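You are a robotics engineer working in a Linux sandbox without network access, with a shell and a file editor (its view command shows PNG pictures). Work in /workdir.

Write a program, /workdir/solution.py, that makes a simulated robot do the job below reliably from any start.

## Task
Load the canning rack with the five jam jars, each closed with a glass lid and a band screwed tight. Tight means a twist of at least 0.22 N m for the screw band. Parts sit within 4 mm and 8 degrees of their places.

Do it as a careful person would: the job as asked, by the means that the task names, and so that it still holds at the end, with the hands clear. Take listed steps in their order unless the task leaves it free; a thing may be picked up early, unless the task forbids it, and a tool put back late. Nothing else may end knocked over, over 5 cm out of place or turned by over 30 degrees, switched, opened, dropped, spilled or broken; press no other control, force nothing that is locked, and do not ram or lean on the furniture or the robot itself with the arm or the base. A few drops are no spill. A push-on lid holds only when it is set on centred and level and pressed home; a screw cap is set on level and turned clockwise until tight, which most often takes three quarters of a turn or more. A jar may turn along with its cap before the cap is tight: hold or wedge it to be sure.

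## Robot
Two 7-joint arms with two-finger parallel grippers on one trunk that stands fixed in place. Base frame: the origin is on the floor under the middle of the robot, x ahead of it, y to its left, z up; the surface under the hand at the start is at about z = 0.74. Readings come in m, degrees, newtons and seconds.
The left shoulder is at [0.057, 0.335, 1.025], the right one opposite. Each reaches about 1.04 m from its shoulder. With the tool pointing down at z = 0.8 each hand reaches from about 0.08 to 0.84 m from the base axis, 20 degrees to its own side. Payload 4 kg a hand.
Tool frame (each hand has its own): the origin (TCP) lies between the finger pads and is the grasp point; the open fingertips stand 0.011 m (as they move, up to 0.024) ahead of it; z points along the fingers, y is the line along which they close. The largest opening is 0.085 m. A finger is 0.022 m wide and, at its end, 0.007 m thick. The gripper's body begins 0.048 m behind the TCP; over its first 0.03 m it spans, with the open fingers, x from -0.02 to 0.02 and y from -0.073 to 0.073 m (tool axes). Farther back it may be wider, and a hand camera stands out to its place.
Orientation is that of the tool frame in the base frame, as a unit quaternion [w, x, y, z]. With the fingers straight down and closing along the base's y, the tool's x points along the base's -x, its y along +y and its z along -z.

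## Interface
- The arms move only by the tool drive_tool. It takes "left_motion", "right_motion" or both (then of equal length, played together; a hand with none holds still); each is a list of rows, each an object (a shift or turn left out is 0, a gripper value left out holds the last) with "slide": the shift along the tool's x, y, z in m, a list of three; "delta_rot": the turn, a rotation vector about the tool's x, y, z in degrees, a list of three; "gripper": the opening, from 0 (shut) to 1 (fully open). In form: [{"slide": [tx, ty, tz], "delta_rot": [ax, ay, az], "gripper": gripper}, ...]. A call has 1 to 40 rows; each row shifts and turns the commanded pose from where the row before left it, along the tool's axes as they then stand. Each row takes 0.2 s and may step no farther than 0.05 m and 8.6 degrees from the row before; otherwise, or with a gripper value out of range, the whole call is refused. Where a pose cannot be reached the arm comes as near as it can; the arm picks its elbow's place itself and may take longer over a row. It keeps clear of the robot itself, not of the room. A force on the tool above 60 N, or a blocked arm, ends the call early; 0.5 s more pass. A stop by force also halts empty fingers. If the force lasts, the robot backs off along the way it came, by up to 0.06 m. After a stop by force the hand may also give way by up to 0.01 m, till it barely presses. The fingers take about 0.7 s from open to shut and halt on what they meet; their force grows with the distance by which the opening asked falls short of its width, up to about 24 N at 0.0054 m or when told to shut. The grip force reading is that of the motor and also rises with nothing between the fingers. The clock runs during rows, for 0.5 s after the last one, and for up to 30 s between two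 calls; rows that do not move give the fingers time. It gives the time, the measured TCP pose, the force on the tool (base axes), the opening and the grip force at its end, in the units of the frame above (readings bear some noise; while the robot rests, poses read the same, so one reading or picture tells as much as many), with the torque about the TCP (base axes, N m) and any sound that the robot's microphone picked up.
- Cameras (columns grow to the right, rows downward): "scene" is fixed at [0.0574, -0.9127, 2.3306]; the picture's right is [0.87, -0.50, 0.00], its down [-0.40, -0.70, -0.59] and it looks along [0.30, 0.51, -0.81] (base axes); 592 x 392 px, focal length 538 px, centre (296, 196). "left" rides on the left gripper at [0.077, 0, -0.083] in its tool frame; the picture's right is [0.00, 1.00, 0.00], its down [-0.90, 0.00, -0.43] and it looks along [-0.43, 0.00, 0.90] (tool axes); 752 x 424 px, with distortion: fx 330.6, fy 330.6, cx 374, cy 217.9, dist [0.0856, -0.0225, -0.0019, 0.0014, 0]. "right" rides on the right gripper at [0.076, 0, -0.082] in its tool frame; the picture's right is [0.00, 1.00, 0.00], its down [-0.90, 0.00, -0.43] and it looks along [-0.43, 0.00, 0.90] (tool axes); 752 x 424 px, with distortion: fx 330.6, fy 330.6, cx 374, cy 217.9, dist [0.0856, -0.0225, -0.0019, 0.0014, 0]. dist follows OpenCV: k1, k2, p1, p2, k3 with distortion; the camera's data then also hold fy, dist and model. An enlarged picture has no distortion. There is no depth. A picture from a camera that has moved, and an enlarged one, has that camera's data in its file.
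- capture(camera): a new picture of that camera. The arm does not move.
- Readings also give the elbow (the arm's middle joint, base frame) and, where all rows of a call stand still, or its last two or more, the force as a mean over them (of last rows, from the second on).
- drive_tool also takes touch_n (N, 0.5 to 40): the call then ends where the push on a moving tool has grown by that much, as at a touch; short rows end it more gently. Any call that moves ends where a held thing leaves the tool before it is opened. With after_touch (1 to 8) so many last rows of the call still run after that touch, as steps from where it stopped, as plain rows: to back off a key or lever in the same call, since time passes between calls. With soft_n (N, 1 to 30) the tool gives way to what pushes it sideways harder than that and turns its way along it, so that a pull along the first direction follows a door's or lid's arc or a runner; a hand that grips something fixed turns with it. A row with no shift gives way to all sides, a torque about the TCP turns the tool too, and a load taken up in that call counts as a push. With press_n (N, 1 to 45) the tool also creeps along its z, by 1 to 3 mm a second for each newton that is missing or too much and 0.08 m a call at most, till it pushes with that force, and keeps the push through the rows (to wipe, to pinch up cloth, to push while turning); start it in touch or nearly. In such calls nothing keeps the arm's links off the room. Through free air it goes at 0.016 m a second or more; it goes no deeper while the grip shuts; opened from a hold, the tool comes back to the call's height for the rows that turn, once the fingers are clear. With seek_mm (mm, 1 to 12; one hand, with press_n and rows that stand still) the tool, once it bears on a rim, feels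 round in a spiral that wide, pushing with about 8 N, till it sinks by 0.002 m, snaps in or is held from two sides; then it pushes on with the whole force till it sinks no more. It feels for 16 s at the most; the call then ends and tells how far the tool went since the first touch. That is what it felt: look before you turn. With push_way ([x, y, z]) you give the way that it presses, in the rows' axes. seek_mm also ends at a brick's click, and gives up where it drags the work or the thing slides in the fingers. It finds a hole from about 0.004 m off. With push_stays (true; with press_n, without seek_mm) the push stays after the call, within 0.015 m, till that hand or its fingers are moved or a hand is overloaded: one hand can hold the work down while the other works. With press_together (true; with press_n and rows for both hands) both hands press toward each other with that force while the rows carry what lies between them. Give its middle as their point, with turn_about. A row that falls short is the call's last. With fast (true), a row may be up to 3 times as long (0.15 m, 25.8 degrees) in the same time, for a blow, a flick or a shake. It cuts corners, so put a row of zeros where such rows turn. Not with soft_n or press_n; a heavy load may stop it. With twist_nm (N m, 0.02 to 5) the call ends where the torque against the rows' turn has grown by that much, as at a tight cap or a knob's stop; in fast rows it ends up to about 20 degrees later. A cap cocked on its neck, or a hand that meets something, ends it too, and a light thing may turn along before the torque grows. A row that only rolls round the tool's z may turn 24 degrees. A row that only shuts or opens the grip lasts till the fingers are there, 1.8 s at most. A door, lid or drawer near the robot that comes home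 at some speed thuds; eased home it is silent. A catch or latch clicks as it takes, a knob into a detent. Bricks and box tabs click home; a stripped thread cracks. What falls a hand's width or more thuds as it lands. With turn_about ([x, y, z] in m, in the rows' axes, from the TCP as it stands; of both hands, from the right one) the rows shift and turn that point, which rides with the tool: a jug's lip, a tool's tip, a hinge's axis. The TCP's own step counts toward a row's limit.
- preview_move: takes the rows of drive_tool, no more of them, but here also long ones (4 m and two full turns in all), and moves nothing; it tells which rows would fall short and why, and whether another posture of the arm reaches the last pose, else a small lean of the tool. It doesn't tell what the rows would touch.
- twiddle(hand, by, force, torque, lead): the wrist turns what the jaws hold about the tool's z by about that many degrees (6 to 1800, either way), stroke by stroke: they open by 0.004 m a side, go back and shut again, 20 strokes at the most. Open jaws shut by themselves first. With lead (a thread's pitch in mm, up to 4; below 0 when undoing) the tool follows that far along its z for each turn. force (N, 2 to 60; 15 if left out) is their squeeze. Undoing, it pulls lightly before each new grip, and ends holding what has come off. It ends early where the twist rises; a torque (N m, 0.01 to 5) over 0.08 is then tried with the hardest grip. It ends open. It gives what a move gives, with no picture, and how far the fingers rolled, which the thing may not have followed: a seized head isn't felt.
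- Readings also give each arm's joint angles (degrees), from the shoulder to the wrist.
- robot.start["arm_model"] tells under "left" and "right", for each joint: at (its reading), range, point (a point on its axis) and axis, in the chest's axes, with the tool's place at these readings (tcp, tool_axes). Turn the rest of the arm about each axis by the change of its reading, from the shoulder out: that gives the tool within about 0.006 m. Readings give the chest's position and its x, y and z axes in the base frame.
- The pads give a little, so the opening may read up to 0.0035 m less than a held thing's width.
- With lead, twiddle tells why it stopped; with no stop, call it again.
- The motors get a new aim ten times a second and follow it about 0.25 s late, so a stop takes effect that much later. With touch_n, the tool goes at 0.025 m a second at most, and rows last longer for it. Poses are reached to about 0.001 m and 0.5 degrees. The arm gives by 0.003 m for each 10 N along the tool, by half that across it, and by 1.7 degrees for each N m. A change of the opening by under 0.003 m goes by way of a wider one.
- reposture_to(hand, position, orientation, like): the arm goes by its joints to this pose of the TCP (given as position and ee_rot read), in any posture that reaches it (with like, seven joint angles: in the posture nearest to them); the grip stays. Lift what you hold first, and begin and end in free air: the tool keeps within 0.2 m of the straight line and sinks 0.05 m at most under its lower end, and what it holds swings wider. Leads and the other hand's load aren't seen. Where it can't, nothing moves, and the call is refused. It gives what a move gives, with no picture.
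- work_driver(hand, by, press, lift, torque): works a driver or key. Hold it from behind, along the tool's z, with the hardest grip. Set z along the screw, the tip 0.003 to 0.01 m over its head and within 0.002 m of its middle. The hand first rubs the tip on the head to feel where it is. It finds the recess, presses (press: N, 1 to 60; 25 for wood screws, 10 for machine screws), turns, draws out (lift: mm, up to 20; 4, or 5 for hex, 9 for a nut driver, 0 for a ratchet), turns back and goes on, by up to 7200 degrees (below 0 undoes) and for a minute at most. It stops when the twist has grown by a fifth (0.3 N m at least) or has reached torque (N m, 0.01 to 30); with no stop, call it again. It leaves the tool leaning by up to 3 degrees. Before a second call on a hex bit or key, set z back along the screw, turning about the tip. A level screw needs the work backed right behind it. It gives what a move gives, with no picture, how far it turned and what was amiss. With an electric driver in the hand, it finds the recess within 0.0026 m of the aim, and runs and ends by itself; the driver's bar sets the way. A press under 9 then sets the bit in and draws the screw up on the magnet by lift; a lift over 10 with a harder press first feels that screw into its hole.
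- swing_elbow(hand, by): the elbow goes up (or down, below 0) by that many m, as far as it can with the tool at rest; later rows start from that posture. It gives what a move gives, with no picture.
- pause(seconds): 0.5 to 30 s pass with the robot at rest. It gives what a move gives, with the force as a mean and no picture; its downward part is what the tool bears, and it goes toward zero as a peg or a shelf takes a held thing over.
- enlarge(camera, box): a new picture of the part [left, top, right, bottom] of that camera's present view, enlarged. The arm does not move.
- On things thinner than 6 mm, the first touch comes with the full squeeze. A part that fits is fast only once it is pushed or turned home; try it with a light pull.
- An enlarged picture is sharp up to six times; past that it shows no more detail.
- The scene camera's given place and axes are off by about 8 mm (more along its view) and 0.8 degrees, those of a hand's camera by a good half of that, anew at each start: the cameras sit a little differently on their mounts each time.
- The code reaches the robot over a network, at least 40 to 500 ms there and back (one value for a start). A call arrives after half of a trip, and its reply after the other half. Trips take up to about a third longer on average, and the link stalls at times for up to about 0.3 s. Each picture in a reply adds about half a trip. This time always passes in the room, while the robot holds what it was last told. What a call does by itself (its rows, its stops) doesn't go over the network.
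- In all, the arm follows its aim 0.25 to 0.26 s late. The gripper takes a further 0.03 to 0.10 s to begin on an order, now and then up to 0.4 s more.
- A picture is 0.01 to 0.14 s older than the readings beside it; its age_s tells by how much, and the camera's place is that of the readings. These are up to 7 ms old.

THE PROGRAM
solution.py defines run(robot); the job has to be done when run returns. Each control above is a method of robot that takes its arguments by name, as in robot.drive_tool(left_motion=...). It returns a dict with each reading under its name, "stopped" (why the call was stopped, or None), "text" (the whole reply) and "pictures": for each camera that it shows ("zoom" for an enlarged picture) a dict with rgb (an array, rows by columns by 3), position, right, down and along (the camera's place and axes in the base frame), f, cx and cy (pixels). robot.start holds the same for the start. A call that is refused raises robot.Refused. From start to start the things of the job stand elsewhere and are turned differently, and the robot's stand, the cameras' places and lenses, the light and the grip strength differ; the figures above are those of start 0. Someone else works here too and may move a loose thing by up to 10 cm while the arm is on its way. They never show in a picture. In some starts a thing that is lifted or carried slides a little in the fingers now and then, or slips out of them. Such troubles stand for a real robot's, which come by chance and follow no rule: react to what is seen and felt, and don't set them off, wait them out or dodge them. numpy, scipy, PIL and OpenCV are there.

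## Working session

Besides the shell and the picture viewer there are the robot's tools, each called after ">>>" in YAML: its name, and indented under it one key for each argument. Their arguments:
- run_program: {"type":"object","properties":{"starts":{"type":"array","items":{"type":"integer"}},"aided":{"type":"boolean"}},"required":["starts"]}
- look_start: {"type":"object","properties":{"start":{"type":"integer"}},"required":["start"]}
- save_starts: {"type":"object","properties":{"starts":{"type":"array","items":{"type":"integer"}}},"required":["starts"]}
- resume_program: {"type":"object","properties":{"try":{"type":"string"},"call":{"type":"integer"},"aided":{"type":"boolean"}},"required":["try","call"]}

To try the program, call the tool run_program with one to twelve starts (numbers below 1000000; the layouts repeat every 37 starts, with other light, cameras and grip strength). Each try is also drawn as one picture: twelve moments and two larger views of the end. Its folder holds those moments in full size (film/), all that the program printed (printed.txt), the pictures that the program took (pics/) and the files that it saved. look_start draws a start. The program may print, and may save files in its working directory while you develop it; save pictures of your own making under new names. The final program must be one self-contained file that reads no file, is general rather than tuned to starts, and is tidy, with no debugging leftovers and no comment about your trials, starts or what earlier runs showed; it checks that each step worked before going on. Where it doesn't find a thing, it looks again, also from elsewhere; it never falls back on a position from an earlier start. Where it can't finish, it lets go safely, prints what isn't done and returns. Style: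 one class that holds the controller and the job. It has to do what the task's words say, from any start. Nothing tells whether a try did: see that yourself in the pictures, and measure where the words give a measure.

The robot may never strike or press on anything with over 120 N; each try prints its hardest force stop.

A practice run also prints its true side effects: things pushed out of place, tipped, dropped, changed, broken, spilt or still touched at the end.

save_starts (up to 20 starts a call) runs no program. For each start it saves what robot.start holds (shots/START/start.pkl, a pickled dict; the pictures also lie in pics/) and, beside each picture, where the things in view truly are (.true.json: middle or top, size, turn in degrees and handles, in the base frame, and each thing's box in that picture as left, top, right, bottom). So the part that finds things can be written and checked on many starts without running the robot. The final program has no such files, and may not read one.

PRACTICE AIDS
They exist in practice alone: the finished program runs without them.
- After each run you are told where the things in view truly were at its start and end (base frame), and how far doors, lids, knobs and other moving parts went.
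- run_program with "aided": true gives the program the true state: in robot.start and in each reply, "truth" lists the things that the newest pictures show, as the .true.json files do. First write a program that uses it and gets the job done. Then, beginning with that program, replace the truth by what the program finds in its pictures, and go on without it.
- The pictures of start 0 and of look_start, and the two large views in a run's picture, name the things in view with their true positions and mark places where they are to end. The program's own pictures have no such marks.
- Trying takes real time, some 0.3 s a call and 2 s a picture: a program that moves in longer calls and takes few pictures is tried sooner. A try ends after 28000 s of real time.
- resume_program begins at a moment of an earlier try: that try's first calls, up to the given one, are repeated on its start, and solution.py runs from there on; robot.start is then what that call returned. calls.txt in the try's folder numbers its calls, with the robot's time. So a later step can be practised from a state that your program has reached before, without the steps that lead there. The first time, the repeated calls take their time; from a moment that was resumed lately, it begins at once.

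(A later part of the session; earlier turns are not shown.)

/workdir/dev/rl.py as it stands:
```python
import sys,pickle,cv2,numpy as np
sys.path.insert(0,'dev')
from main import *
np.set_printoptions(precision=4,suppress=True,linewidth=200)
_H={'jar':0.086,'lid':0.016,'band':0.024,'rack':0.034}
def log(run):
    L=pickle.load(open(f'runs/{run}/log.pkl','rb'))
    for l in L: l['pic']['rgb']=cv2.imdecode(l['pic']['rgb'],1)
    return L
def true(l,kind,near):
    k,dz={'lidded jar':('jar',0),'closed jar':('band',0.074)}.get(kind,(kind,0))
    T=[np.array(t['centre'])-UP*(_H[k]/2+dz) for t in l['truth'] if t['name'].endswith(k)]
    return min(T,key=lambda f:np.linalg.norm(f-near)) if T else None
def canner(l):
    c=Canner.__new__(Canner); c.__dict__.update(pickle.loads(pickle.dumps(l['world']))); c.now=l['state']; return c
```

>>> run_program:
  starts: [3,4,8,9,10,11,13,14]
  aided: true

```text
start 3: the program did not end by itself; ended at 1214 s after 590 calls; force stops 0; side effects: none; picture: runs/020_start3/film.png
truly, at the start (base frame, m): canning rack middle [0.611, 0.125, 0.757], turned -89.0 degrees; apricot jam jar middle [0.41, 0.169, 0.783], turned 106.0 degrees; glass jar lid middle [0.466, -0.04, 0.748], turned 32.0 degrees; apricot jam jar middle [0.406, 0.308, 0.783], turned 29.0 degrees; glass jar lid middle [0.569, -0.336, 0.748], turned 75.0 degrees; apricot jam jar middle [0.694, 0.467, 0.783], turned 127.0 degrees; glass jar lid middle [0.42, -0.315, 0.748], turned 175.0 degrees; apricot jam jar middle [0.547, 0.295, 0.783], turned 130.0 degrees; glass jar lid middle [0.508, -0.205, 0.748], turned -126.0 degrees; apricot jam jar middle [0.479, 0.456, 0.783], turned 119.0 degrees; glass jar lid middle [0.801, 0.015, 0.748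], turned -78.0 degrees; screw band middle [0.697, -0.337, 0.752], turned 31.0 degrees; screw band middle [0.36, -0.184, 0.752], turned 150.0 degrees; screw band middle [0.451, 0.087, 0.752], turned -86.0 degrees; screw band middle [0.757, -0.219, 0.752], turned 134.0 degrees; screw band middle [0.481, -0.442, 0.752], turned -107.0 degrees
truly, at the end (base frame, m): canning rack middle [0.611, 0.125, 0.757], turned -89.0 degrees; apricot jam jar middle [0.634, 0.059, 0.788], turned 146.0 degrees; glass jar lid middle [0.682, 0.126, 0.832], turned 32.0 degrees; apricot jam jar middle [0.632, 0.192, 0.788], turned 179.0 degrees; glass jar lid middle [0.553, 0.083, 0.832], turned 65.0 degrees; apricot jam jar middle [0.553, 0.083, 0.788], turned 23.0 degrees; glass jar lid middle [0.633, 0.192, 0.832], turned 36.0 degrees; apricot jam jar middle [0.681, 0.126, 0.788], turned 88.0 degrees; glass jar lid middle [0.634, 0.058, 0.832], turned -62.0 degrees; apricot jam jar middle [0.552, 0.164, 0.788], turned 56.0 degrees; glass jar lid middle [0.553, 0.164, 0.832], turned -140.0 degrees; screw band middle [0.632, 0.192, 0.831], turned -64.0 degrees; screw band middle [0.634, 0.059, 0.831], turned -95.0 degrees; screw band middle [0.681, 0.126, 0.831], turned -65.0 degrees; screw band middle [0.553, 0.164, 0.831], turned -161.0 degrees; screw band middle [0.553, 0.083, 0.831], turned -62.0 degrees
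eck_grip 4 [-0.0001 -0.      0.0239] 5.3 err [-1.  -0.   0.4] tilt 0 yaw -43.0
529 1074.5 move touch True [0.5, 0.6, 1.4] short 10.1
530 1075.6 put band [  0.4213   0.1405   0.8439 192.57     5.2728] dz 0.1 err [-1.7 -0.7  0.1] tilt 0 yaw -43.0 [1.6, -0.7, 0.0]
531 1084.0 stroke 280 [0.4177 0.142  0.8406] [-0.6, 1.1, -0.7] band err [ 2.3 -2.  -3. ] tilt 0 yaw 38.0 jar err [ 2.3 -2.   0. ] tilt 0 yaw 59.0
536 1097.0 locate closed jar True [0.416  0.1413 0.742 ] err [-1.   0.3  0. ] tilt 0 yaw 38.0
538 1099.2 locate closed jar True [0.4155 0.141  0.742 ] err [-1.5  0.   0. ] tilt 0 yaw 38.0
543 1107.1 take_hold right closed jar [  0.4155   0.141    0.8397 192.6697   0.    ] 0.0561 [0.5, 0.1, 0.3] [31.2, 58.0, -48.7, 69.5, 42.5, 70.0, 113.1] [   0.61    0.     61.57 -139.65]
544 1113.1 stroke 190 [0.4159 0.1399 0.8373] [0.8, 0.4, 0.0] band err [1.5 1.  0. ] tilt 0 yaw -152.0 jar err [0.5 1.  0. ] tilt 0 yaw 51.0
547 1124.2 reposture left [ 0.69  0.61  1.15  5.   90.  ] [-38.5, 29.7, -0.2, 110.5, 40.5, -57.7, -24.7]
553 1143.7 take_hold left jar [  0.4147   0.1462   0.7796 -70.      75.    ] 0.0533 [1.3, -0.1, 0.4] [-31.0, 74.3, -11.0, 131.0, 86.3, -63.2, 26.5] [   0.32  -96.55   76.48 -154.46]
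554 1145.4 take_hold right band [  0.4155   0.141    0.837  -30.       0.    ] 0.0561 [-0.1, 0.0, 0.4] [54.3, 48.6, 3.5, 71.2, -3.4, 60.1, -80.1] [ 0.61 -0.   61.23 83.01]
558 1151.0 twist_home True -45 -87 [0.11, -0.08, 0.48] [0.8, 1.0, 0.3] band err [-0.5  1.   0. ] tilt 0 yaw -165.0 jar err [-0.5  1.   0. ] tilt 0 yaw 51.0
563 1167.9 reposture left [0.38 0.58 0.97 0.   0.  ] [-38.1, 17.6, 0.0, 100.2, 0.0, 62.0, 38.1]
566 1173.0 locate closed jar True [0.416  0.1408 0.742 ] err [0.  0.8 2. ] tilt 0 yaw -164.0
568 1175.1 locate closed jar True [0.4165 0.1415 0.742 ] err [0.5 1.5 2. ] tilt 0 yaw -164.0
572 1182.6 take_hold right closed jar [ 0.4166  0.1416  0.8306 53.0147  5.    ] 0.0555 [0.1, -0.5, 0.8] [45.0, 47.5, -14.5, 77.5, 13.8, 51.7, -10.1] [ 0.58  0.01 51.58 -0.05]
575 1186.9 locate ring True [0.5533 0.1653 0.745 ] err [-0.3  0.2  0. ] tilt 0 yaw -89.0
575 1186.9 check_grip 0 [-0.0075  0.      0.0878] 5.0 err [0.8 0.5 1.1] tilt 0 yaw -162.0
581 1197.8 move touch True [0.6, 0.8, -1.9] short 12.1
582 1198.8 put closed jar [ 0.5532  0.1652  0.8352 55.2285  5.    ] dz 2.2 err [1.1 0.7 2.2] tilt 0 yaw -161.0 [-0.4, -0.1, -3.1]
588 1211.0 locate ring True [0.6818 0.1265 0.745 ] err [0.8 0.2 0. ] tilt 0 yaw -89.0
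588 1211.0 inspect_rack [True, True, True, True, True]

start 4: the program ran to its end; ended at 451 s after 229 calls; force stops 0; side effects: none; picture: runs/020_start4/film.png
truly, at the start (base frame, m): canning rack middle [0.61, 0.05, 0.757], turned -90.0 degrees; apricot jam jar middle [0.408, 0.191, 0.783], turned -130.0 degrees; glass jar lid middle [0.399, 0.012, 0.748], turned -87.0 degrees; apricot jam jar middle [0.606, 0.437, 0.783], turned 132.0 degrees; glass jar lid middle [0.286, -0.058, 0.748], turned -176.0 degrees; apricot jam jar middle [0.636, 0.334, 0.783], turned 175.0 degrees; glass jar lid middle [0.419, -0.118, 0.748], turned 161.0 degrees; apricot jam jar middle [0.609, 0.228, 0.783], turned -52.0 degrees; glass jar lid middle [0.564, -0.111, 0.748], turned 16.0 degrees; apricot jam jar middle [0.457, 0.402, 0.783], turned -54.0 degrees; glass jar lid middle [0.428, -0.394, 0.748], turned -24.0 degrees; screw band middle [0.522, -0.273, 0.752], turned 83.0 degrees; screw band middle [0.532, -0.403, 0.752], turned 32.0 degrees; screw band middle [0.748, -0.349, 0.752], turned -156.0 degrees; screw band middle [0.736, -0.128, 0.752], turned -164.0 degrees; screw band middle [0.638, -0.209, 0.752], turned 146.0 degrees
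truly, at the end (base frame, m): canning rack middle [0.61, 0.05, 0.757], turned -90.0 degrees; apricot jam jar middle [0.408, 0.191, 0.783], turned -130.0 degrees; glass jar lid middle [0.399, 0.012, 0.748], turned -87.0 degrees; apricot jam jar middle [0.606, 0.437, 0.783], turned 132.0 degrees; glass jar lid middle [0.286, -0.058, 0.748], turned -176.0 degrees; apricot jam jar middle [0.636, 0.334, 0.783], turned 175.0 degrees; glass jar lid middle [0.419, -0.118, 0.748], turned 161.0 degrees; apricot jam jar middle [0.609, 0.228, 0.783], turned -52.0 degrees; glass jar lid middle [0.564, -0.111, 0.748], turned 16.0 degrees; apricot jam jar middle [0.457, 0.402, 0.783], turned -54.0 degrees; glass jar lid middle [0.428, -0.394, 0.748], turned -24.0 degrees; screw band middle [0.522, -0.273, 0.752], turned 83.0 degrees; screw band middle [0.748, -0.349, 0.752], turned -156.0 degrees
At 81.4 s: the rack is not in sight
At 154.8 s: the rack is not in sight
At 229.0 s: the rack is not in sight
At 303.9 s: the rack is not in sight
At 373.3 s: the rack is not in sight
At 444.9 s: the rack is not in sight
Not done: 5 of the five jars are not closed and in the rack.
==================================================================================================================================================================================================================================================================================================================================================================================================================================================================================================================================================================================================================================================================================================================================================================================================================================================================================================================================================================================================================================================================================================================================================================================================================================================================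==========================================================================================================================================================================================================================================================================================

start 8: the program did not end by itself; ended at 227 s after 121 calls; force stops 0; side effects: none; picture: runs/020_start8/film.png
truly, at the start (base frame, m): canning rack middle [0.636, 0.069, 0.757], turned -86.0 degrees; apricot jam jar middle [0.662, 0.253, 0.783], turned 30.0 degrees; glass jar lid middle [0.766, -0.249, 0.748], turned 87.0 degrees; apricot jam jar middle [0.377, 0.187, 0.783], turned 117.0 degrees; glass jar lid middle [0.515, -0.21, 0.748], turned 32.0 degrees; apricot jam jar middle [0.396, 0.31, 0.783], turned -102.0 degrees; glass jar lid middle [0.377, -0.102, 0.748], turned -124.0 degrees; apricot jam jar middle [0.592, 0.524, 0.783], turned -78.0 degrees; glass jar lid middle [0.616, -0.165, 0.748], turned -161.0 degrees; apricot jam jar middle [0.738, 0.382, 0.783], turned 90.0 degrees; glass jar lid middle [0.784, -0.145, 0.748], turned 176.0 degrees; screw band middle [0.628, -0.36, 0.752], turned 42.0 degrees; screw band middle [0.368, -0.238, 0.752], turned 147.0 degrees; screw band middle [0.493, -0.131, 0.752], turned -86.0 degrees; screw band middle [0.437, 0.018, 0.752], turned -109.0 degrees; screw band middle [0.856, -0.253, 0.752], turned 5.0 degrees
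truly, at the end (base frame, m): canning rack middle [0.636, 0.069, 0.757], turned -86.0 degrees; apricot jam jar middle [0.321, 0.12, 0.783], turned 53.0 degrees; glass jar lid middle [0.766, -0.249, 0.748], turned 87.0 degrees; apricot jam jar middle [0.377, 0.187, 0.783], turned 117.0 degrees; apricot jam jar middle [0.396, 0.31, 0.783], turned -102.0 degrees; glass jar lid middle [0.32, 0.12, 0.827], turned -110.0 degrees; apricot jam jar middle [0.592, 0.524, 0.783], turned -78.0 degrees; glass jar lid middle [0.616, -0.165, 0.748], turned -161.0 degrees; apricot jam jar middle [0.738, 0.382, 0.783], turned 90.0 degrees; glass jar lid middle [0.784, -0.145, 0.748], turned 176.0 degrees; screw band middle [0.628, -0.36, 0.752], turned 42.0 degrees; screw band middle [0.368, -0.238, 0.752], turned 147.0 degrees; screw band middle [0.493, -0.131, 0.752], turned -86.0 degrees; screw band middle [0.437, 0.018, 0.752], turned -109.0 degrees; screw band middle [0.856, -0.253, 0.752], turned 5.0 degrees
At 78.4 s: the rack is not in sight
73 136.1 calibrate left [-0.0034  0.0017 -0.0079 -0.0075 -0.0007 -0.0025] [ 0.6351  0.0685 -1.4947] err [-0.9 -0.5  0. ] tilt 0 yaw -86.0
84 158.5 calibrate right [ 0.0016  0.002  -0.0035  0.0001 -0.002  -0.0038] [ 0.6365  0.0681 -1.4915] err [ 0.5 -0.9  0. ] tilt 0 yaw -86.0
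84 158.5 take_stock 15 [('jar', 0.8), ('jar', 0.79), ('jar', 0.77), ('jar', 0.74), ('jar', 0.52), ('lid', 0.83), ('lid', 0.82), ('lid', 0.81), ('lid', 0.81), ('lid', 0.73), ('band', 0.92), ('band', 0.91), ('band', 0.91), ('band', 0.9), ('band', 0.9)]
87 172.3 locate jar True [0.6611 0.2535 0.74  ] err [-0.9  0.5  0. ] tilt 0 yaw 30.0
89 174.4 locate jar True [0.6613 0.2535 0.74  ] err [-0.7  0.5  0. ] tilt 0 yaw 30.0
92 181.0 take_hold left jar [ 0.6613  0.2535  0.8001 -7.6681  0.    ] 0.054 [-1.1, 1.8, 0.5] [-1.9, 55.5, -19.3, 67.2, 18.2, 60.2, -11.1] [ 0.62 -0.   58.89 -0.01]
95 186.7 check_grip 0 [-0.0005 -0.      0.0605] 0.0 err [-1.2 -0.5 -0.3] tilt 0 yaw 53.0
98 193.8 move touch True [-0.4, -0.1, -2.4] short 20.0
103 200.9 locate lid True [ 0.3766 -0.1034  0.74  ] err [-0.4 -1.4  0. ] tilt 0 yaw -124.0
105 203.2 locate lid True [ 0.3756 -0.1024  0.74  ] err [-1.4 -0.4  0. ] tilt 0 yaw -124.0
108 208.4 take_hold left lid [  0.3756  -0.1024   0.7671 -53.8865   0.    ] 0.0464 [0.4, -0.9, 0.0] [37.3, 53.2, -29.9, 86.2, 32.3, 49.5, -24.9] [ 0.54 -0.   44.92 -0.05]
111 213.5 locate jar True [0.3205 0.1198 0.74  ] err [-0.5 -0.2  0. ] tilt 0 yaw 53.0
111 213.5 check_grip 0 [0.0001 0.     0.0272] 0.0 err [-0.1  0.5 -0.1] tilt 1 yaw -110.0
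114 218.3 move touch True [-1.0, 0.1, -0.2] short 11.3
115 219.2 put lid [  0.3204   0.1198   0.8475 -39.2657   0.    ] dz 1.0 err [-0.4  0.3  0. ] tilt 1 yaw -110.0 [0.6, -0.2, -0.9]
119 223.9 locate band True [0.4366 0.0178 0.74  ] err [-0.4 -0.2  0. ] tilt 0 yaw -109.0

start 9: the program did not end by itself; ended at 171 s after 93 calls; force stops 0; side effects: canner band2 is still touched; picture: runs/020_start9/film.png
truly, at the start (base frame, m): canning rack middle [0.682, 0.03, 0.757], turned -79.0 degrees; apricot jam jar middle [0.413, 0.274, 0.783], turned 2.0 degrees; glass jar lid middle [0.462, -0.006, 0.748], turned -135.0 degrees; apricot jam jar middle [0.583, 0.221, 0.783], turned 1.0 degrees; glass jar lid middle [0.492, -0.439, 0.748], turned -150.0 degrees; apricot jam jar middle [0.725, 0.5, 0.783], turned 126.0 degrees; glass jar lid middle [0.441, -0.355, 0.748], turned -122.0 degrees; apricot jam jar middle [0.506, 0.08, 0.783], turned -155.0 degrees; glass jar lid middle [0.597, -0.182, 0.748], turned 9.0 degrees; apricot jam jar middle [0.641, 0.311, 0.783], turned 72.0 degrees; glass jar lid middle [0.688, -0.376, 0.748], turned -116.0 degrees; screw band middle [0.838, -0.346, 0.752], turned 4.0 degrees; screw band middle [0.436, -0.198, 0.752], turned 72.0 degrees; screw band middle [0.821, -0.145, 0.752], turned -94.0 degrees; screw band middle [0.615, -0.257, 0.752], turned 177.0 degrees; screw band middle [0.706, -0.178, 0.752], turned -59.0 degrees
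truly, at the end (base frame, m): canning rack middle [0.682, 0.03, 0.757], turned -79.0 degrees; apricot jam jar middle [0.413, 0.274, 0.783], turned 2.0 degrees; glass jar lid middle [0.318, -0.2, 0.827], turned -161.0 degrees; apricot jam jar middle [0.583, 0.221, 0.783], turned 1.0 degrees; glass jar lid middle [0.492, -0.439, 0.748], turned -150.0 degrees; apricot jam jar middle [0.725, 0.5, 0.783], turned 126.0 degrees; glass jar lid middle [0.441, -0.355, 0.748], turned -122.0 degrees; apricot jam jar middle [0.319, -0.199, 0.783], turned 171.0 degrees; glass jar lid middle [0.597, -0.182, 0.748], turned 9.0 degrees; apricot jam jar middle [0.641, 0.311, 0.783], turned 72.0 degrees; screw band middle [0.319, -0.199, 0.828], turned -78.0 degrees; screw band middle [0.615, -0.257, 0.752], turned 177.0 degrees
  0. ] tilt 0 yaw -79.0
35 69.0 take_stock 15 [('jar', 0.82), ('jar', 0.81), ('jar', 0.77), ('jar', 0.77), ('jar', 0.75), ('lid', 0.85), ('lid', 0.84), ('lid', 0.83), ('lid', 0.78), ('lid', 0.74), ('band', 0.93), ('band', 0.91), ('band', 0.91), ('band', 0.9), ('band', 0.89)]
37 76.3 locate jar True [0.506  0.0793 0.74  ] err [ 0.  -0.7  0. ] tilt 0 yaw -155.0
39 78.0 locate jar True [0.506 0.079 0.74 ] err [ 0. -1.  0.] tilt 0 yaw -155.0
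41 83.2 take_hold left jar [  0.506    0.079    0.8001 -29.7163   0.    ] 0.0536 [-1.1, 1.4, -0.4] [16.5, 45.6, -21.0, 90.8, 20.0, 47.4, -15.8] [ 0.52 -0.   45.84  0.03]
44 87.9 check_grip 4 [0.    0.    0.068] -0.1 err [ 0.1  0.2 -0.7] tilt 0 yaw 172.0
46 92.2 move touch True [-0.8, 0.3, -1.5] short 19.0
51 97.8 locate lid True [ 0.4623 -0.007   0.74  ] err [ 0.3 -1.   0. ] tilt 0 yaw -135.0
53 99.9 locate lid True [ 0.4618 -0.0067  0.74  ] err [-0.2 -0.7  0. ] tilt 0 yaw -135.0
55 103.7 take_hold left lid [  0.4618  -0.0067   0.7671 -40.1826   0.    ] 0.046 [0.4, -0.5, -0.6] [28.0, 49.9, -20.3, 89.4, 22.6, 44.7, -17.9] [ 0.53 -0.   43.35  0.01]
58 108.4 locate jar True [ 0.3185 -0.2002  0.74  ] err [-0.5 -0.2  0. ] tilt 0 yaw 172.0
58 108.4 check_grip 0 [0.0006 0.     0.0261] 0.0 err [0.5 0.8 0. ] tilt 1 yaw -159.0
63 114.5 move touch True [-1.6, -0.1, 0.2] short 12.1
64 115.4 put lid [  0.3183  -0.1998   0.8472 -63.8218   0.    ] dz 2.1 err [-0.   0.3  0.1] tilt 1 yaw -159.0 [-0.1, 0.2, 0.6]
68 120.3 locate band True [ 0.4354 -0.1981  0.74  ] err [-0.6 -0.1  0. ] tilt 0 yaw 72.0
70 123.2 locate band True [ 0.4352 -0.1981  0.74  ] err [-0.8 -0.1  0. ] tilt 0 yaw 72.0
72 127.4 take_hold left band [  0.4352  -0.1981   0.7637 -54.5551   0.    ] 0.0553 [-0.1, 0.9, 0.5] [45.2, 64.4, -23.8, 55.8, 23.8, 64.0, -12.6] [ 0.66 -0.   62.71 -0.1 ]
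75 134.1 locate lidded jar True [ 0.319  -0.1995  0.74  ] err [0.  0.5 0. ] tilt 0 yaw 172.0
75 134.1 check_grip 0 [0.0005 0.     0.0237] 0.0 err [ 0.2  0.5 -0.3] tilt 0 yaw -157.0
81 141.6 move touch True [0.7, 0.5, -0.4] short 9.3
82 142.5 put band [ 0.3189 -0.2     0.843  76.0381  0.    ] dz -0.6 err [-0.2 -0.2 -0.6] tilt 0 yaw -157.0 [0.0, -1.5, -0.2]
83 150.7 stroke 280 [ 0.3195 -0.1994  0.8395] [-0.9, -1.2, 0.1] band err [ 0.  -0.5 -2. ] tilt 0 yaw -78.0 jar err [ 0.  -0.5  0. ] tilt 0 yaw 171.0
88 164.6 locate closed jar True [ 0.3182 -0.1985  0.744 ] err [-0.8  1.5  2. ] tilt 0 yaw -78.0
90 166.0 locate closed jar True [ 0.3182 -0.1987  0.744 ] err [-0.8  1.3  2. ] tilt 0 yaw -78.0

start 10: the program did not end by itself; ended at 332 s after 172 calls; force stops 0; side effects: none; picture: runs/020_start10/film.png
truly, at the start (base frame, m): canning rack middle [0.599, 0.166, 0.757], turned -87.0 degrees; apricot jam jar middle [0.501, 0.452, 0.783], turned 2.0 degrees; glass jar lid middle [0.438, -0.289, 0.748], turned -51.0 degrees; apricot jam jar middle [0.621, 0.37, 0.783], turned 8.0 degrees; glass jar lid middle [0.41, 0.195, 0.748], turned -6.0 degrees; apricot jam jar middle [0.702, 0.51, 0.783], turned 115.0 degrees; glass jar lid middle [0.677, -0.351, 0.748], turned 165.0 degrees; apricot jam jar middle [0.45, 0.576, 0.783], turned 121.0 degrees; glass jar lid middle [0.727, -0.018, 0.748], turned -88.0 degrees; apricot jam jar middle [0.46, 0.341, 0.783], turned 107.0 degrees; glass jar lid middle [0.392, 0.104, 0.748], turned -99.0 degrees; screw band middle [0.816, -0.043, 0.752], turned -148.0 degrees; screw band middle [0.698, -0.143, 0.752], turned 52.0 degrees; screw band middle [0.424, -0.095, 0.752], turned 15.0 degrees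; screw band middle [0.772, 0.09, 0.752], turned -168.0 degrees; screw band middle [0.6, -0.134, 0.752], turned 105.0 degrees
truly, at the end (base frame, m): canning rack middle [0.599, 0.166, 0.757], turned -87.0 degrees; apricot jam jar middle [0.501, 0.452, 0.783], turned 2.0 degrees; glass jar lid middle [0.438, -0.289, 0.748], turned -51.0 degrees; apricot jam jar middle [0.669, 0.17, 0.788], turned -29.0 degrees; glass jar lid middle [0.669, 0.169, 0.832], turned -19.0 degrees; apricot jam jar middle [0.702, 0.51, 0.783], turned 115.0 degrees; apricot jam jar middle [0.45, 0.576, 0.783], turned 121.0 degrees; glass jar lid middle [0.727, -0.018, 0.748], turned -88.0 degrees; apricot jam jar middle [0.341, 0.2, 0.783], turned 82.0 degrees; glass jar lid middle [0.342, 0.2, 0.827], turned -90.0 degrees; screw band middle [0.816, -0.043, 0.752], turned -148.0 degrees; screw band middle [0.698, -0.143, 0.752], turned 52.0 degrees; screw band middle [0.669, 0.17, 0.831], turned 72.0 degrees; screw band middle [0.772, 0.09, 0.752], turned -168.0 degrees; screw band middle [0.6, -0.134, 0.752], turned 105.0 degrees; leaflet middle [0.972, 0.112, 0.873], turned -88.0 degrees
 75.5, -5.7, 134.5, 113.1, -55.1, 25.6] [   0.3   -70.83   61.73 -149.96]
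108 226.2 take_hold right band [  0.3193   0.2393   0.839  -30.       0.    ] 0.0556 [-0.9, -3.8, 1.2] [65.7, 53.5, 0.4, 60.2, -0.2, 66.5, -95.0] [ 0.64 -0.   67.14 95.45]
112 230.7 twist_home True -38 -75 [0.04, -0.01, 0.52] [-0.5, -0.6, -0.9] band err [1.3 0.3 0. ] tilt 0 yaw 67.0 jar err [1.3 0.3 0. ] tilt 0 yaw -34.0
117 247.3 reposture left [0.38 0.58 0.97 0.   0.  ] [-38.5, 17.7, -0.3, 100.1, 0.0, 62.1, 38.3]
121 256.9 locate closed jar True [0.318  0.2383 0.742 ] err [ 0.  -0.7  2. ] tilt 0 yaw 67.0
123 258.8 locate closed jar True [0.3173 0.2385 0.74  ] err [-0.7 -0.5  0. ] tilt 0 yaw 67.0
125 263.9 take_hold left closed jar [  0.3173   0.2385   0.8277 -20.0576   0.    ] 0.0558 [0.4, 0.2, 2.4] [5.3, 20.4, -17.3, 134.9, 13.3, 26.1, -13.5] [ 0.3  -0.   25.46 -0.29]
128 268.9 locate ring True [0.6688 0.1693 0.745 ] err [-0.1  0.1  0. ] tilt 0 yaw -87.0
128 268.9 check_grip 0 [ 0.0001 -0.      0.0886] 0.0 err [ 0.3 -0.8  0.6] tilt 0 yaw 72.0
132 275.8 move touch True [0.5, 0.1, -2.0] short 10.1
133 276.7 put closed jar [  0.6687   0.1693   0.8337 -15.1249   0.    ] dz 0.4 err [0.2 0.4 0.4] tilt 0 yaw 72.0 [0.6, 0.2, -2.3]
137 282.7 locate jar True [0.4595 0.3404 0.74  ] err [-0.5 -0.6  0. ] tilt 0 yaw 107.0
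139 285.3 locate jar True [0.4595 0.3402 0.74  ] err [-0.5 -0.8  0. ] tilt 0 yaw 107.0
142 291.7 take_hold left jar [ 0.4595  0.3402  0.8001 10.7741  0.    ] 0.0539 [-1.0, 0.5, -1.0] [-6.5, 33.9, -6.7, 114.1, 6.9, 32.5, -15.7] [  0.41   0.    32.45 -10.04]
145 295.4 check_grip 4 [-0.0007  0.      0.0923] -0.0 err [-0.   0.6 -0.6] tilt 0 yaw 82.0
150 301.5 move touch True [0.1, 0.4, -2.8] short 19.5
155 306.7 locate lid True [0.3932 0.1033 0.74  ] err [ 1.2 -0.7  0. ] tilt 0 yaw -99.0
157 308.9 locate lid True [0.3919 0.1035 0.74  ] err [-0.1 -0.5  0. ] tilt 0 yaw -99.0
159 312.9 take_hold left lid [  0.3919   0.1035   0.7671 -34.5974   0.    ] 0.0463 [-0.4, 0.5, -0.2] [22.9, 39.4, -15.8, 114.6, 21.0, 28.8, -19.1] [ 0.41  0.   27.67 -0.05]
162 317.2 locate jar True [0.3408 0.1995 0.74  ] err [-0.2 -0.5  0. ] tilt 0 yaw 82.0
162 317.2 check_grip 0 [-0.0001  0.      0.0272] 0.0 err [0.1 0.5 0.5] tilt 1 yaw -90.0
165 321.9 move touch True [0.5, 0.1, 1.0] short 10.4
166 322.9 put lid [  0.3408   0.1995   0.8466 -25.5026   0.    ] dz 0.8 err [-0.3  0.7 -0.2] tilt 1 yaw -90.0 [1.1, -0.1, -0.4]
170 329.0 locate band True [ 0.5999 -0.1345  0.74  ] err [-0.1 -0.5  0. ] tilt 0 yaw 105.0

start 11: the program did not end by itself; ended at 186 s after 95 calls; force stops 0; side effects: none; picture: runs/020_start11/film.png
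truly, at the start (base frame, m): canning rack middle [0.637, 0.075, 0.757], turned -99.0 degrees; apricot jam jar middle [0.495, 0.424, 0.783], turned -98.0 degrees; glass jar lid middle [0.431, 0.087, 0.748], turned 12.0 degrees; apricot jam jar middle [0.741, 0.308, 0.783], turned 173.0 degrees; glass jar lid middle [0.434, -0.477, 0.748], turned -176.0 degrees; apricot jam jar middle [0.654, 0.287, 0.783], turned -13.0 degrees; glass jar lid middle [0.361, -0.245, 0.748], turned -123.0 degrees; apricot jam jar middle [0.452, 0.239, 0.783], turned 81.0 degrees; glass jar lid middle [0.557, -0.205, 0.748], turned -47.0 degrees; apricot jam jar middle [0.663, 0.416, 0.783], turned 91.0 degrees; glass jar lid middle [0.567, -0.425, 0.748], turned -44.0 degrees; screw band middle [0.607, -0.113, 0.752], turned -139.0 degrees; screw band middle [0.435, -0.33, 0.752], turned -72.0 degrees; screw band middle [0.392, -0.105, 0.752], turned 9.0 degrees; screw band middle [0.651, -0.275, 0.752], turned 150.0 degrees; screw band middle [0.866, -0.327, 0.752], turned -161.0 degrees
truly, at the end (base frame, m): canning rack middle [0.637, 0.075, 0.757], turned -99.0 degrees; glass jar lid middle [0.36, 0.177, 0.827], turned 8.0 degrees; apricot jam jar middle [0.741, 0.308, 0.783], turned 173.0 degrees; apricot jam jar middle [0.654, 0.287, 0.783], turned -13.0 degrees; apricot jam jar middle [0.36, 0.178, 0.783], turned 58.0 degrees; apricot jam jar middle [0.663, 0.416, 0.783], turned 91.0 degrees; screw band middle [0.607, -0.113, 0.752], turned -139.0 degrees; screw band middle [0.36, 0.178, 0.828], turned -107.0 degrees
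34 70.7 calibrate left [-0.0026  0.004   0.0002  0.0057 -0.0023  0.0042] [0.6362 0.0745 4.5553] err [-0.8 -0.5  0. ] tilt 0 yaw -99.0
34 70.7 take_stock 15 [('jar', 0.82), ('jar', 0.81), ('jar', 0.79), ('jar', 0.76), ('jar', 0.55), ('lid', 0.77), ('lid', 0.77), ('lid', 0.76), ('lid', 0.76), ('lid', 0.71), ('band', 0.93), ('band', 0.9), ('band', 0.89), ('band', 0.88), ('band', 0.87)]
37 81.5 locate jar True [0.4509 0.2388 0.74  ] err [-1.1 -0.2  0. ] tilt 0 yaw 81.0
39 83.5 locate jar True [0.4514 0.2386 0.74  ] err [-0.6 -0.4  0. ] tilt 0 yaw 81.0
44 92.1 take_hold left jar [  0.4514   0.2386   0.8001 -13.6627   0.    ] 0.0539 [0.0, -0.2, -0.5] [28.8, 34.6, 22.2, 114.7, -22.1, 34.7, 21.9] [ 0.41 -0.   32.84 -0.08]
47 95.9 check_grip 0 [ 0.     -0.      0.0608] 0.0 err [-0.   0.9  0.5] tilt 0 yaw 68.0
52 103.3 move touch True [0.2, -0.6, -2.5] short 20.1
57 109.2 locate lid True [0.4309 0.0863 0.74  ] err [-0.1 -0.7  0. ] tilt 0 yaw 12.0
59 111.5 locate lid True [0.4302 0.0871 0.74  ] err [-0.8  0.1  0. ] tilt 0 yaw 12.0
62 116.7 take_hold left lid [  0.4302   0.0871   0.7671 -33.5017   0.    ] 0.0464 [-0.2, 0.5, -0.3] [43.7, 41.5, 15.5, 107.1, -18.2, 33.8, 16.9] [ 0.45 -0.   32.76 -0.1 ]
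65 121.9 locate jar True [0.3623 0.179  0.74  ] err [0.3 0.  0. ] tilt 0 yaw 68.0
65 121.9 check_grip 0 [-0.0009  0.      0.0268] 0.0 err [-0.9 -0.1 -0.2] tilt 0 yaw 18.0
70 128.7 move touch True [-1.4, -0.7, 1.4] short 11.4
71 129.7 put lid [  0.3631   0.1786   0.8472 -27.0921   0.    ] dz 1.6 err [-1.   0.7 -0.4] tilt 0 yaw 18.0 [-0.6, 0.8, 0.8]
75 136.2 locate band True [ 0.3913 -0.1056  0.74  ] err [-0.7 -0.6  0. ] tilt 0 yaw 9.0
77 139.3 locate band True [ 0.391  -0.1054  0.74  ] err [-1.  -0.4  0. ] tilt 0 yaw 9.0
80 145.0 take_hold left band [  0.391   -0.1054   0.7637 -52.7269   0.    ] 0.0559 [-0.3, -0.2, 0.6] [60.0, 50.5, 12.8, 84.7, -13.4, 46.4, 9.8] [ 0.55 -0.   46.14 -0.09]
83 153.7 locate lidded jar True [0.3613 0.1788 0.74  ] err [-0.7 -0.2  0. ] tilt 0 yaw 68.0
83 153.7 check_grip 0 [ 0.0002 -0.      0.0241] 0.0 err [ 0.7 -0.4  0.2] tilt 1 yaw 174.0
87 160.1 move touch True [0.3, 0.8, 0.1] short 9.6
88 161.0 put band [  0.3613   0.1785   0.8437 112.9304   0.    ] dz -0.3 err [ 0.7 -0.1 -0.3] tilt 0 yaw 173.0 [2.1, 0.1, 0.1]
89 169.4 stroke 280 [0.3612 0.1781 0.8403] [1.2, -2.1, -2.2] band err [ 1.3  0.8 -2. ] tilt 0 yaw -107.0 jar err [1.3 0.8 0. ] tilt 0 yaw 58.0
94 183.7 locate closed jar True [0.3603 0.1778 0.744 ] err [ 0.3 -0.2  2. ] tilt 0 yaw -107.0

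start 13: the program did not end by itself; ended at 526 s after 307 calls; force stops 0; side effects: none; picture: runs/020_start13/film.png
truly, at the start (base frame, m): canning rack middle [0.61, 0.028, 0.757], turned -90.0 degrees; apricot jam jar middle [0.434, 0.001, 0.783], turned -78.0 degrees; glass jar lid middle [0.353, -0.352, 0.748], turned 57.0 degrees; apricot jam jar middle [0.835, 0.333, 0.783], turned 31.0 degrees; glass jar lid middle [0.507, -0.393, 0.748], turned 134.0 degrees; apricot jam jar middle [0.551, 0.242, 0.783], turned 105.0 degrees; glass jar lid middle [0.552, -0.213, 0.748], turned -55.0 degrees; apricot jam jar middle [0.771, 0.103, 0.783], turned 7.0 degrees; glass jar lid middle [0.417, -0.107, 0.748], turned 12.0 degrees; apricot jam jar middle [0.687, 0.252, 0.783], turned -101.0 degrees; glass jar lid middle [0.527, -0.129, 0.748], turned -44.0 degrees; screw band middle [0.456, -0.301, 0.752], turned 25.0 degrees; screw band middle [0.652, -0.307, 0.752], turned -52.0 degrees; screw band middle [0.778, -0.13, 0.752], turned 29.0 degrees; screw band middle [0.767, -0.342, 0.752], turned 160.0 degrees; screw band middle [0.622, -0.432, 0.752], turned 145.0 degrees
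truly, at the end (base frame, m): canning rack middle [0.61, 0.027, 0.757], turned -90.0 degrees; apricot jam jar middle [0.679, 0.025, 0.788], turned 143.0 degrees; apricot jam jar middle [0.835, 0.333, 0.783], turned 31.0 degrees; glass jar lid middle [0.507, -0.393, 0.748], turned 134.0 degrees; apricot jam jar middle [0.633, -0.038, 0.788], turned 30.0 degrees; glass jar lid middle [0.42, 0.14, 0.827], turned -36.0 degrees; apricot jam jar middle [0.771, 0.103, 0.783], turned 7.0 degrees; glass jar lid middle [0.68, 0.025, 0.832], turned -119.0 degrees; apricot jam jar middle [0.42, 0.14, 0.783], turned -122.0 degrees; glass jar lid middle [0.632, -0.038, 0.832], turned -78.0 degrees; screw band middle [0.679, 0.025, 0.831], turned -41.0 degrees; screw band middle [0.633, -0.038, 0.831], turned -18.0 degrees; screw band middle [0.778, -0.13, 0.752], turned 29.0 degrees; screw band middle [0.767, -0.342, 0.752], turned 160.0 degrees; screw band middle [0.622, -0.432, 0.752], turned 145.0 degrees
, 4.1] [-31.0, 74.5, -11.5, 130.7, 86.0, -63.0, 26.1] [   0.32  -96.49   76.44 -155.2 ]
235 418.0 take_hold right band [  0.4193   0.1425   0.839  -30.       0.    ] 0.0561 [0.4, -0.2, 0.3] [62.2, 49.6, 19.4, 70.6, -16.4, 62.4, -71.8] [ 0.61 -0.   62.   82.81]
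239 422.9 twist_home True -53 -87 [0.03, -0.09, 0.59] [0.5, -1.6, -0.4] band err [0.3 0.5 0. ] tilt 0 yaw 6.0 jar err [0.3 0.5 0. ] tilt 0 yaw 55.0
244 439.0 reposture left [0.38 0.58 0.97 0.   0.  ] [-38.0, 17.5, 0.1, 100.4, 0.1, 61.8, 37.9]
247 443.6 locate closed jar True [0.4205 0.1428 0.742 ] err [1.5 1.8 2. ] tilt 0 yaw 7.0
249 445.0 locate closed jar True [0.4208 0.1428 0.742 ] err [1.8 1.8 2. ] tilt 0 yaw 7.0
252 450.2 take_hold right closed jar [ 0.4208  0.1428  0.8297 52.8146  0.    ] 0.0564 [0.3, 0.6, -0.1] [52.8, 49.9, 0.4, 70.0, -0.1, 60.0, 0.0] [ 0.61 -0.   60.99 -0.1 ]
255 454.3 locate ring True [ 0.6319 -0.0395  0.745 ] err [1.6 0.2 0. ] tilt 0 yaw -90.0
255 454.3 check_grip 4 [-0.0036  0.      0.0906] 0.1 err [-1.2 -0.1 -1. ] tilt 0 yaw -18.0
260 460.9 move touch True [-1.6, -0.4, -2.5] short 9.3
261 461.6 put closed jar [ 0.6349 -0.0379  0.8349 27.1768  0.1236] dz -0.7 err [-0.5 -0.2 -0.7] tilt 0 yaw -18.0 [-1.0, -0.5, -2.5]
266 470.9 locate jar True [0.6869 0.2509 0.74  ] err [-0.1 -1.1  0. ] tilt 0 yaw -101.0
268 473.1 locate jar True [0.6869 0.2511 0.74  ] err [-0.1 -0.9  0. ] tilt 0 yaw -101.0
273 480.4 take_hold left jar [ 0.6869  0.2511  0.8001 -7.5174  0.    ] 0.0539 [0.1, -0.1, 0.6] [5.3, 57.2, -4.1, 60.2, 3.8, 62.7, -1.9] [ 0.64 -0.   63.22 -0.07]
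276 483.9 check_grip 0 [-0.0008  0.      0.0599] 0.0 err [ 0.3 -0.4  0.1] tilt 0 yaw -122.0
281 490.0 move touch True [0.1, 0.4, -3.2] short 20.2
286 496.0 locate lid True [ 0.5532 -0.2132  0.74  ] err [ 1.2 -0.2  0. ] tilt 0 yaw -55.0
288 498.3 locate lid True [ 0.5525 -0.2132  0.74  ] err [ 0.5 -0.2  0. ] tilt 0 yaw -55.0
290 501.7 take_hold left lid [  0.5519  -0.2125   0.768  -47.9044   5.    ] 0.0462 [-0.3, -0.2, -0.6] [45.1, 72.7, -11.3, 31.8, 11.6, 71.0, -3.5] [ 0.71 -0.   72.74  0.01]
293 507.4 locate jar True [0.42   0.1403 0.74  ] err [0.  0.3 0. ] tilt 0 yaw -122.0
293 507.4 check_grip 0 [-0.0018  0.      0.0289] 5.0 err [ 0.3  0.  -0.4] tilt 1 yaw -36.0
299 513.6 move touch True [0.2, 0.5, 0.3] short 9.6
300 514.4 put lid [  0.4194   0.1406   0.8475 -28.2443   5.    ] dz 0.0 err [ 0.9 -0.5  0. ] tilt 1 yaw -36.0 [0.1, -0.3, 0.0]
305 523.0 locate band True [ 0.6217 -0.4312  0.74  ] err [-0.3  0.8  0. ] tilt 0 yaw 145.0

start 14: the program did not end by itself; ended at 139 s after 83 calls; force stops 0; side effects: canner band2 is still touched; picture: runs/020_start14/film.png
truly, at the start (base frame, m): canning rack middle [0.641, 0.096, 0.757], turned -91.0 degrees; apricot jam jar middle [0.463, 0.292, 0.783], turned 127.0 degrees; glass jar lid middle [0.562, -0.085, 0.748], turned 25.0 degrees; apricot jam jar middle [0.432, 0.167, 0.783], turned -170.0 degrees; glass jar lid middle [0.48, -0.138, 0.748], turned 179.0 degrees; apricot jam jar middle [0.554, 0.359, 0.783], turned 177.0 degrees; glass jar lid middle [0.546, -0.243, 0.748], turned 10.0 degrees; apricot jam jar middle [0.821, 0.212, 0.783], turned 70.0 degrees; glass jar lid middle [0.471, 0.094, 0.748], turned -1.0 degrees; apricot jam jar middle [0.677, 0.311, 0.783], turned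 -144.0 degrees; glass jar lid middle [0.866, 0.025, 0.748], turned -68.0 degrees; screw band middle [0.675, -0.358, 0.752], turned -115.0 degrees; screw band middle [0.427, -0.278, 0.752], turned -99.0 degrees; screw band middle [0.854, -0.218, 0.752], turned 6.0 degrees; screw band middle [0.743, -0.168, 0.752], turned -167.0 degrees; screw band middle [0.647, -0.262, 0.752], turned -58.0 degrees
truly, at the end (base frame, m): canning rack middle [0.641, 0.096, 0.757], turned -91.0 degrees; apricot jam jar middle [0.463, 0.292, 0.783], turned 127.0 degrees; glass jar lid middle [0.562, -0.085, 0.748], turned 25.0 degrees; apricot jam jar middle [0.432, 0.167, 0.783], turned -170.0 degrees; glass jar lid middle [0.48, -0.138, 0.748], turned 179.0 degrees; apricot jam jar middle [0.554, 0.359, 0.783], turned 177.0 degrees; glass jar lid middle [0.546, -0.243, 0.748], turned 10.0 degrees; apricot jam jar middle [0.821, 0.212, 0.783], turned 70.0 degrees; glass jar lid middle [0.319, 0.2, 0.827], turned 3.0 degrees; apricot jam jar middle [0.319, 0.2, 0.783], turned -169.0 degrees; glass jar lid middle [0.866, 0.025, 0.748], turned -68.0 degrees; screw band middle [0.675, -0.358, 0.752], turned -115.0 degrees; screw band middle [0.338, 0.148, 0.876], turned 68.0 degrees; screw band middle [0.854, -0.218, 0.752], turned 6.0 degrees; screw band middle [0.743, -0.168, 0.752], turned -167.0 degrees; screw band middle [0.647, -0.262, 0.752], turned -58.0 degrees
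23 39.7 calibrate right [-0.001  -0.001  -0.0063  0.0004  0.0052  0.0014] [ 0.6395  0.0959 -1.5804] err [-1.5 -0.1  0. ] tilt 0 yaw -91.0
34 61.9 calibrate left [-0.0052  0.0019  0.0019  0.003   0.0035  0.0041] [ 0.6409  0.0962 -1.5802] err [-0.1  0.2  0. ] tilt 0 yaw -91.0
34 61.9 take_stock 15 [('jar', 0.8), ('jar', 0.8), ('jar', 0.79), ('jar', 0.77), ('jar', 0.75), ('lid', 0.79), ('lid', 0.77), ('lid', 0.7), ('lid', 0.7), ('lid', 0.66), ('band', 0.92), ('band', 0.91), ('band', 0.87), ('band', 0.87), ('band', 0.87)]
37 72.0 locate jar True [0.6766 0.3109 0.74  ] err [-0.4 -0.1  0. ] tilt 0 yaw -144.0
39 73.5 locate jar True [0.6774 0.3114 0.74  ] err [0.4 0.4 0. ] tilt 0 yaw -144.0
44 80.9 take_hold left jar [ 0.6774  0.3114  0.8001 -2.1075  0.    ] 0.0539 [-0.9, -1.2, 0.8] [-9.4, 57.8, -24.7, 64.0, 23.1, 62.8, -13.2] [ 0.63 -0.   60.7  -0.07]
47 86.5 check_grip 0 [ 0.0003 -0.      0.0601] 0.0 err [ 0.8 -0.4 -0.4] tilt 0 yaw -169.0
50 92.5 move touch True [-0.3, 0.3, -3.3] short 20.1
55 98.0 locate lid True [0.4712 0.0936 0.74  ] err [ 0.2 -0.4  0. ] tilt 0 yaw -1.0
57 100.1 locate lid True [0.4707 0.0938 0.74  ] err [-0.3 -0.2  0. ] tilt 0 yaw -1.0
62 106.9 take_hold left lid [  0.4707   0.0938   0.7671 -30.1936   0.    ] 0.046 [0.8, 0.0, 0.0] [11.3, 47.8, -29.4, 99.5, 33.2, 41.8, -27.9] [ 0.48 -0.   36.66 -0.05]
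65 111.3 locate jar True [0.32 0.2  0.74] err [1. 0. 0.] tilt 0 yaw -169.0
65 111.3 check_grip 0 [-0.0004  0.      0.0278] 0.0 err [ 0.3  0.  -0.7] tilt 1 yaw 3.0
71 117.7 move touch True [-0.2, -0.1, 0.6] short 10.9
72 118.5 put lid [  0.3203   0.1998   0.8477 -27.1718   0.    ] dz 0.9 err [ 0.2 -0.6 -0.1] tilt 1 yaw 3.0 [-0.5, -0.4, 0.1]
76 125.0 locate band True [ 0.427  -0.2783  0.74  ] err [ 0.  -0.3  0. ] tilt 0 yaw -99.0
78 127.7 locate band True [ 0.427  -0.2781  0.74  ] err [ 0.  -0.1  0. ] tilt 0 yaw -99.0
80 131.7 take_hold left band [  0.4268  -0.2778   0.7646 -58.9885   5.    ] 0.056 [1.3, 0.8, 0.8] [48.5, 71.5, -35.4, 43.0, 36.4, 67.7, -14.1] [ 0.69 -0.01 65.62  0.11]
```

```bash
cd /workdir; free -m; nproc; cat /sys/fs/cgroup/memory.max /sys/fs/cgroup/memory.peak /sys/fs/cgroup/memory.events 2>/dev/null; df -h . | tail -1; for d in runs/020_*; do echo $d $(ls $d | tr '\n' ' ') $(ls $d/pics | wc -l) $(stat -c %y $d/printed.txt | cut -c12-19) $(ls -lt --time-style=+%T $d/pics | sed -n '2p;$p' | awk '{print $6}') $(tail -1 $d/calls.txt | cut -c1-100); done; ps aux --sort=-rss | head -5 | cut -c1-200
```

```text
               total        used        free      shared  buff/cache   available
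Mem:            3984         245        3832          13          61        3739
Swap:              0           0           0
2
/dev/vda        252G  5.0G   77G   7% /
runs/020_start10 calls.txt film film.png pics printed.txt solution.py 78 20:34:48 00:00:00 00:00:00 172 331.5 s capture
runs/020_start11 calls.txt film film.png pics printed.txt solution.py 54 20:28:11 00:00:00 00:00:00 95 185.4 s drive_tool
runs/020_start13 calls.txt film film.png pics printed.txt solution.py 106 20:44:06 00:00:00 00:00:00 307 525.7 s capture
runs/020_start14 calls.txt film film.png pics printed.txt solution.py 52 20:26:16 00:00:00 00:00:00 83 139.4 s capture
runs/020_start3 calls.txt film film.png pics printed.txt solution.py 172 21:11:16 00:00:00 00:00:00 590 1214.1 s capture
runs/020_start4 calls.txt film film.png log.pkl pics printed.txt solution.py 198 20:37:04 00:00:00 00:00:00 229 451.2 s drive_tool
runs/020_start8 calls.txt film film.png pics printed.txt solution.py 94 20:30:20 00:00:00 00:00:00 121 226.7 s capture
runs/020_start9 calls.txt film film.png pics printed.txt solution.py 56 20:28:44 00:00:00 00:00:00 93 171.0 s drive_tool
USER       PID %CPU %MEM    VSZ   RSS TTY      STAT START   TIME COMMAND
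root         1  0.2  0.3  65568 13388 ?        S<Ll 15:28   0:58 /process_api --firecracker-init --addr 0.0.0.0:2024 --max-ws-buffer-size 32768 --block-local-connections --log-vsock-port 5002 --contro
agent     4886  0.0  0.1   7112  4232 ?        R    21:15   0:00 ps aux --sort=-rss
agent     4749  0.0  0.0   6268  3484 ?        S    21:15   0:00 bash /dev/fd/3
```

```bash
cd /workdir && (dmesg 2>&1 | grep -i -E "oom|killed|segf" | tail -12 | cut -c1-220); tail -4 runs/020_start3/calls.txt; tail -2 runs/020_start3/printed.txt | cut -c1-200; ls -la runs/015_start0/log.pkl; cat tmp/d9.py | head -30
```

```text
587 1211.0 s drive_tool
588 1211.3 s capture
589 1213.8 s drive_tool
590 1214.1 s capture
588 1211.0 locate ring True [0.6818 0.1265 0.745 ] err [0.8 0.2 0. ] tilt 0 yaw -89.0
588 1211.0 inspect_rack [True, True, True, True, True]
-rw-r--r-- 1 agent agent 32251737 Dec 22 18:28 runs/015_start0/log.pkl
import sys,glob,time; sys.path.insert(0,'dev')
from rl import *
for d in sorted(glob.glob('runs/01[45]*')):
    L=log(d[5:]); i=0
    while i<len(L)-4:
        if all(l['tag'].endswith('overview') for l in L[i:i+4]) and (i==0 or not L[i-1]['tag'].endswith('overview')):
            j=next((k for k in range(i+4,len(L)) if 'sight' in L[k]['tag']),None)
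            if j is None: break
            c=canner(L[j]); V=[study(mounted(l['pic'],c.mount[l['cam']])) for l in L[i:i+4]]; t=time.time(); w=c.wanted; c.jar=None; c.wanted=lambda k:99; c.take_stock(V); c.wanted=w
            print(d,i,round(time.time()-t,1),c.missing(),' '.join(f"{t.kind[:4]}{t.score:.2f}"+('' if any((f:=true(l,t.kind,t.foot)) is not None and apart(f,t.foot)<0.005 for l in L[i:i+4]) else '!!') for t in c.things))
        i+=1
    for i,l in enumerate(L):
        if l['tag'].endswith('put/sight'):
            c=canner(l); h=c.held; o=h.offset.copy(); t0=h.tilt; c.check_grip(study(mounted(l['pic'],l['mount']))); p,R=c.measured(h.hand); f=p+R@h.offset; e=(f-true(l,h.kind,f))*1000
            if np.linalg.norm(e)>2.5 or abs(h.tilt-t0)>1 or np.linalg.norm(o-h.offset)>0.003: print('   held',i,h.kind,((h.offset-o)*1000).round(1),round(h.tilt-t0,1),'err',e.round(1))
```

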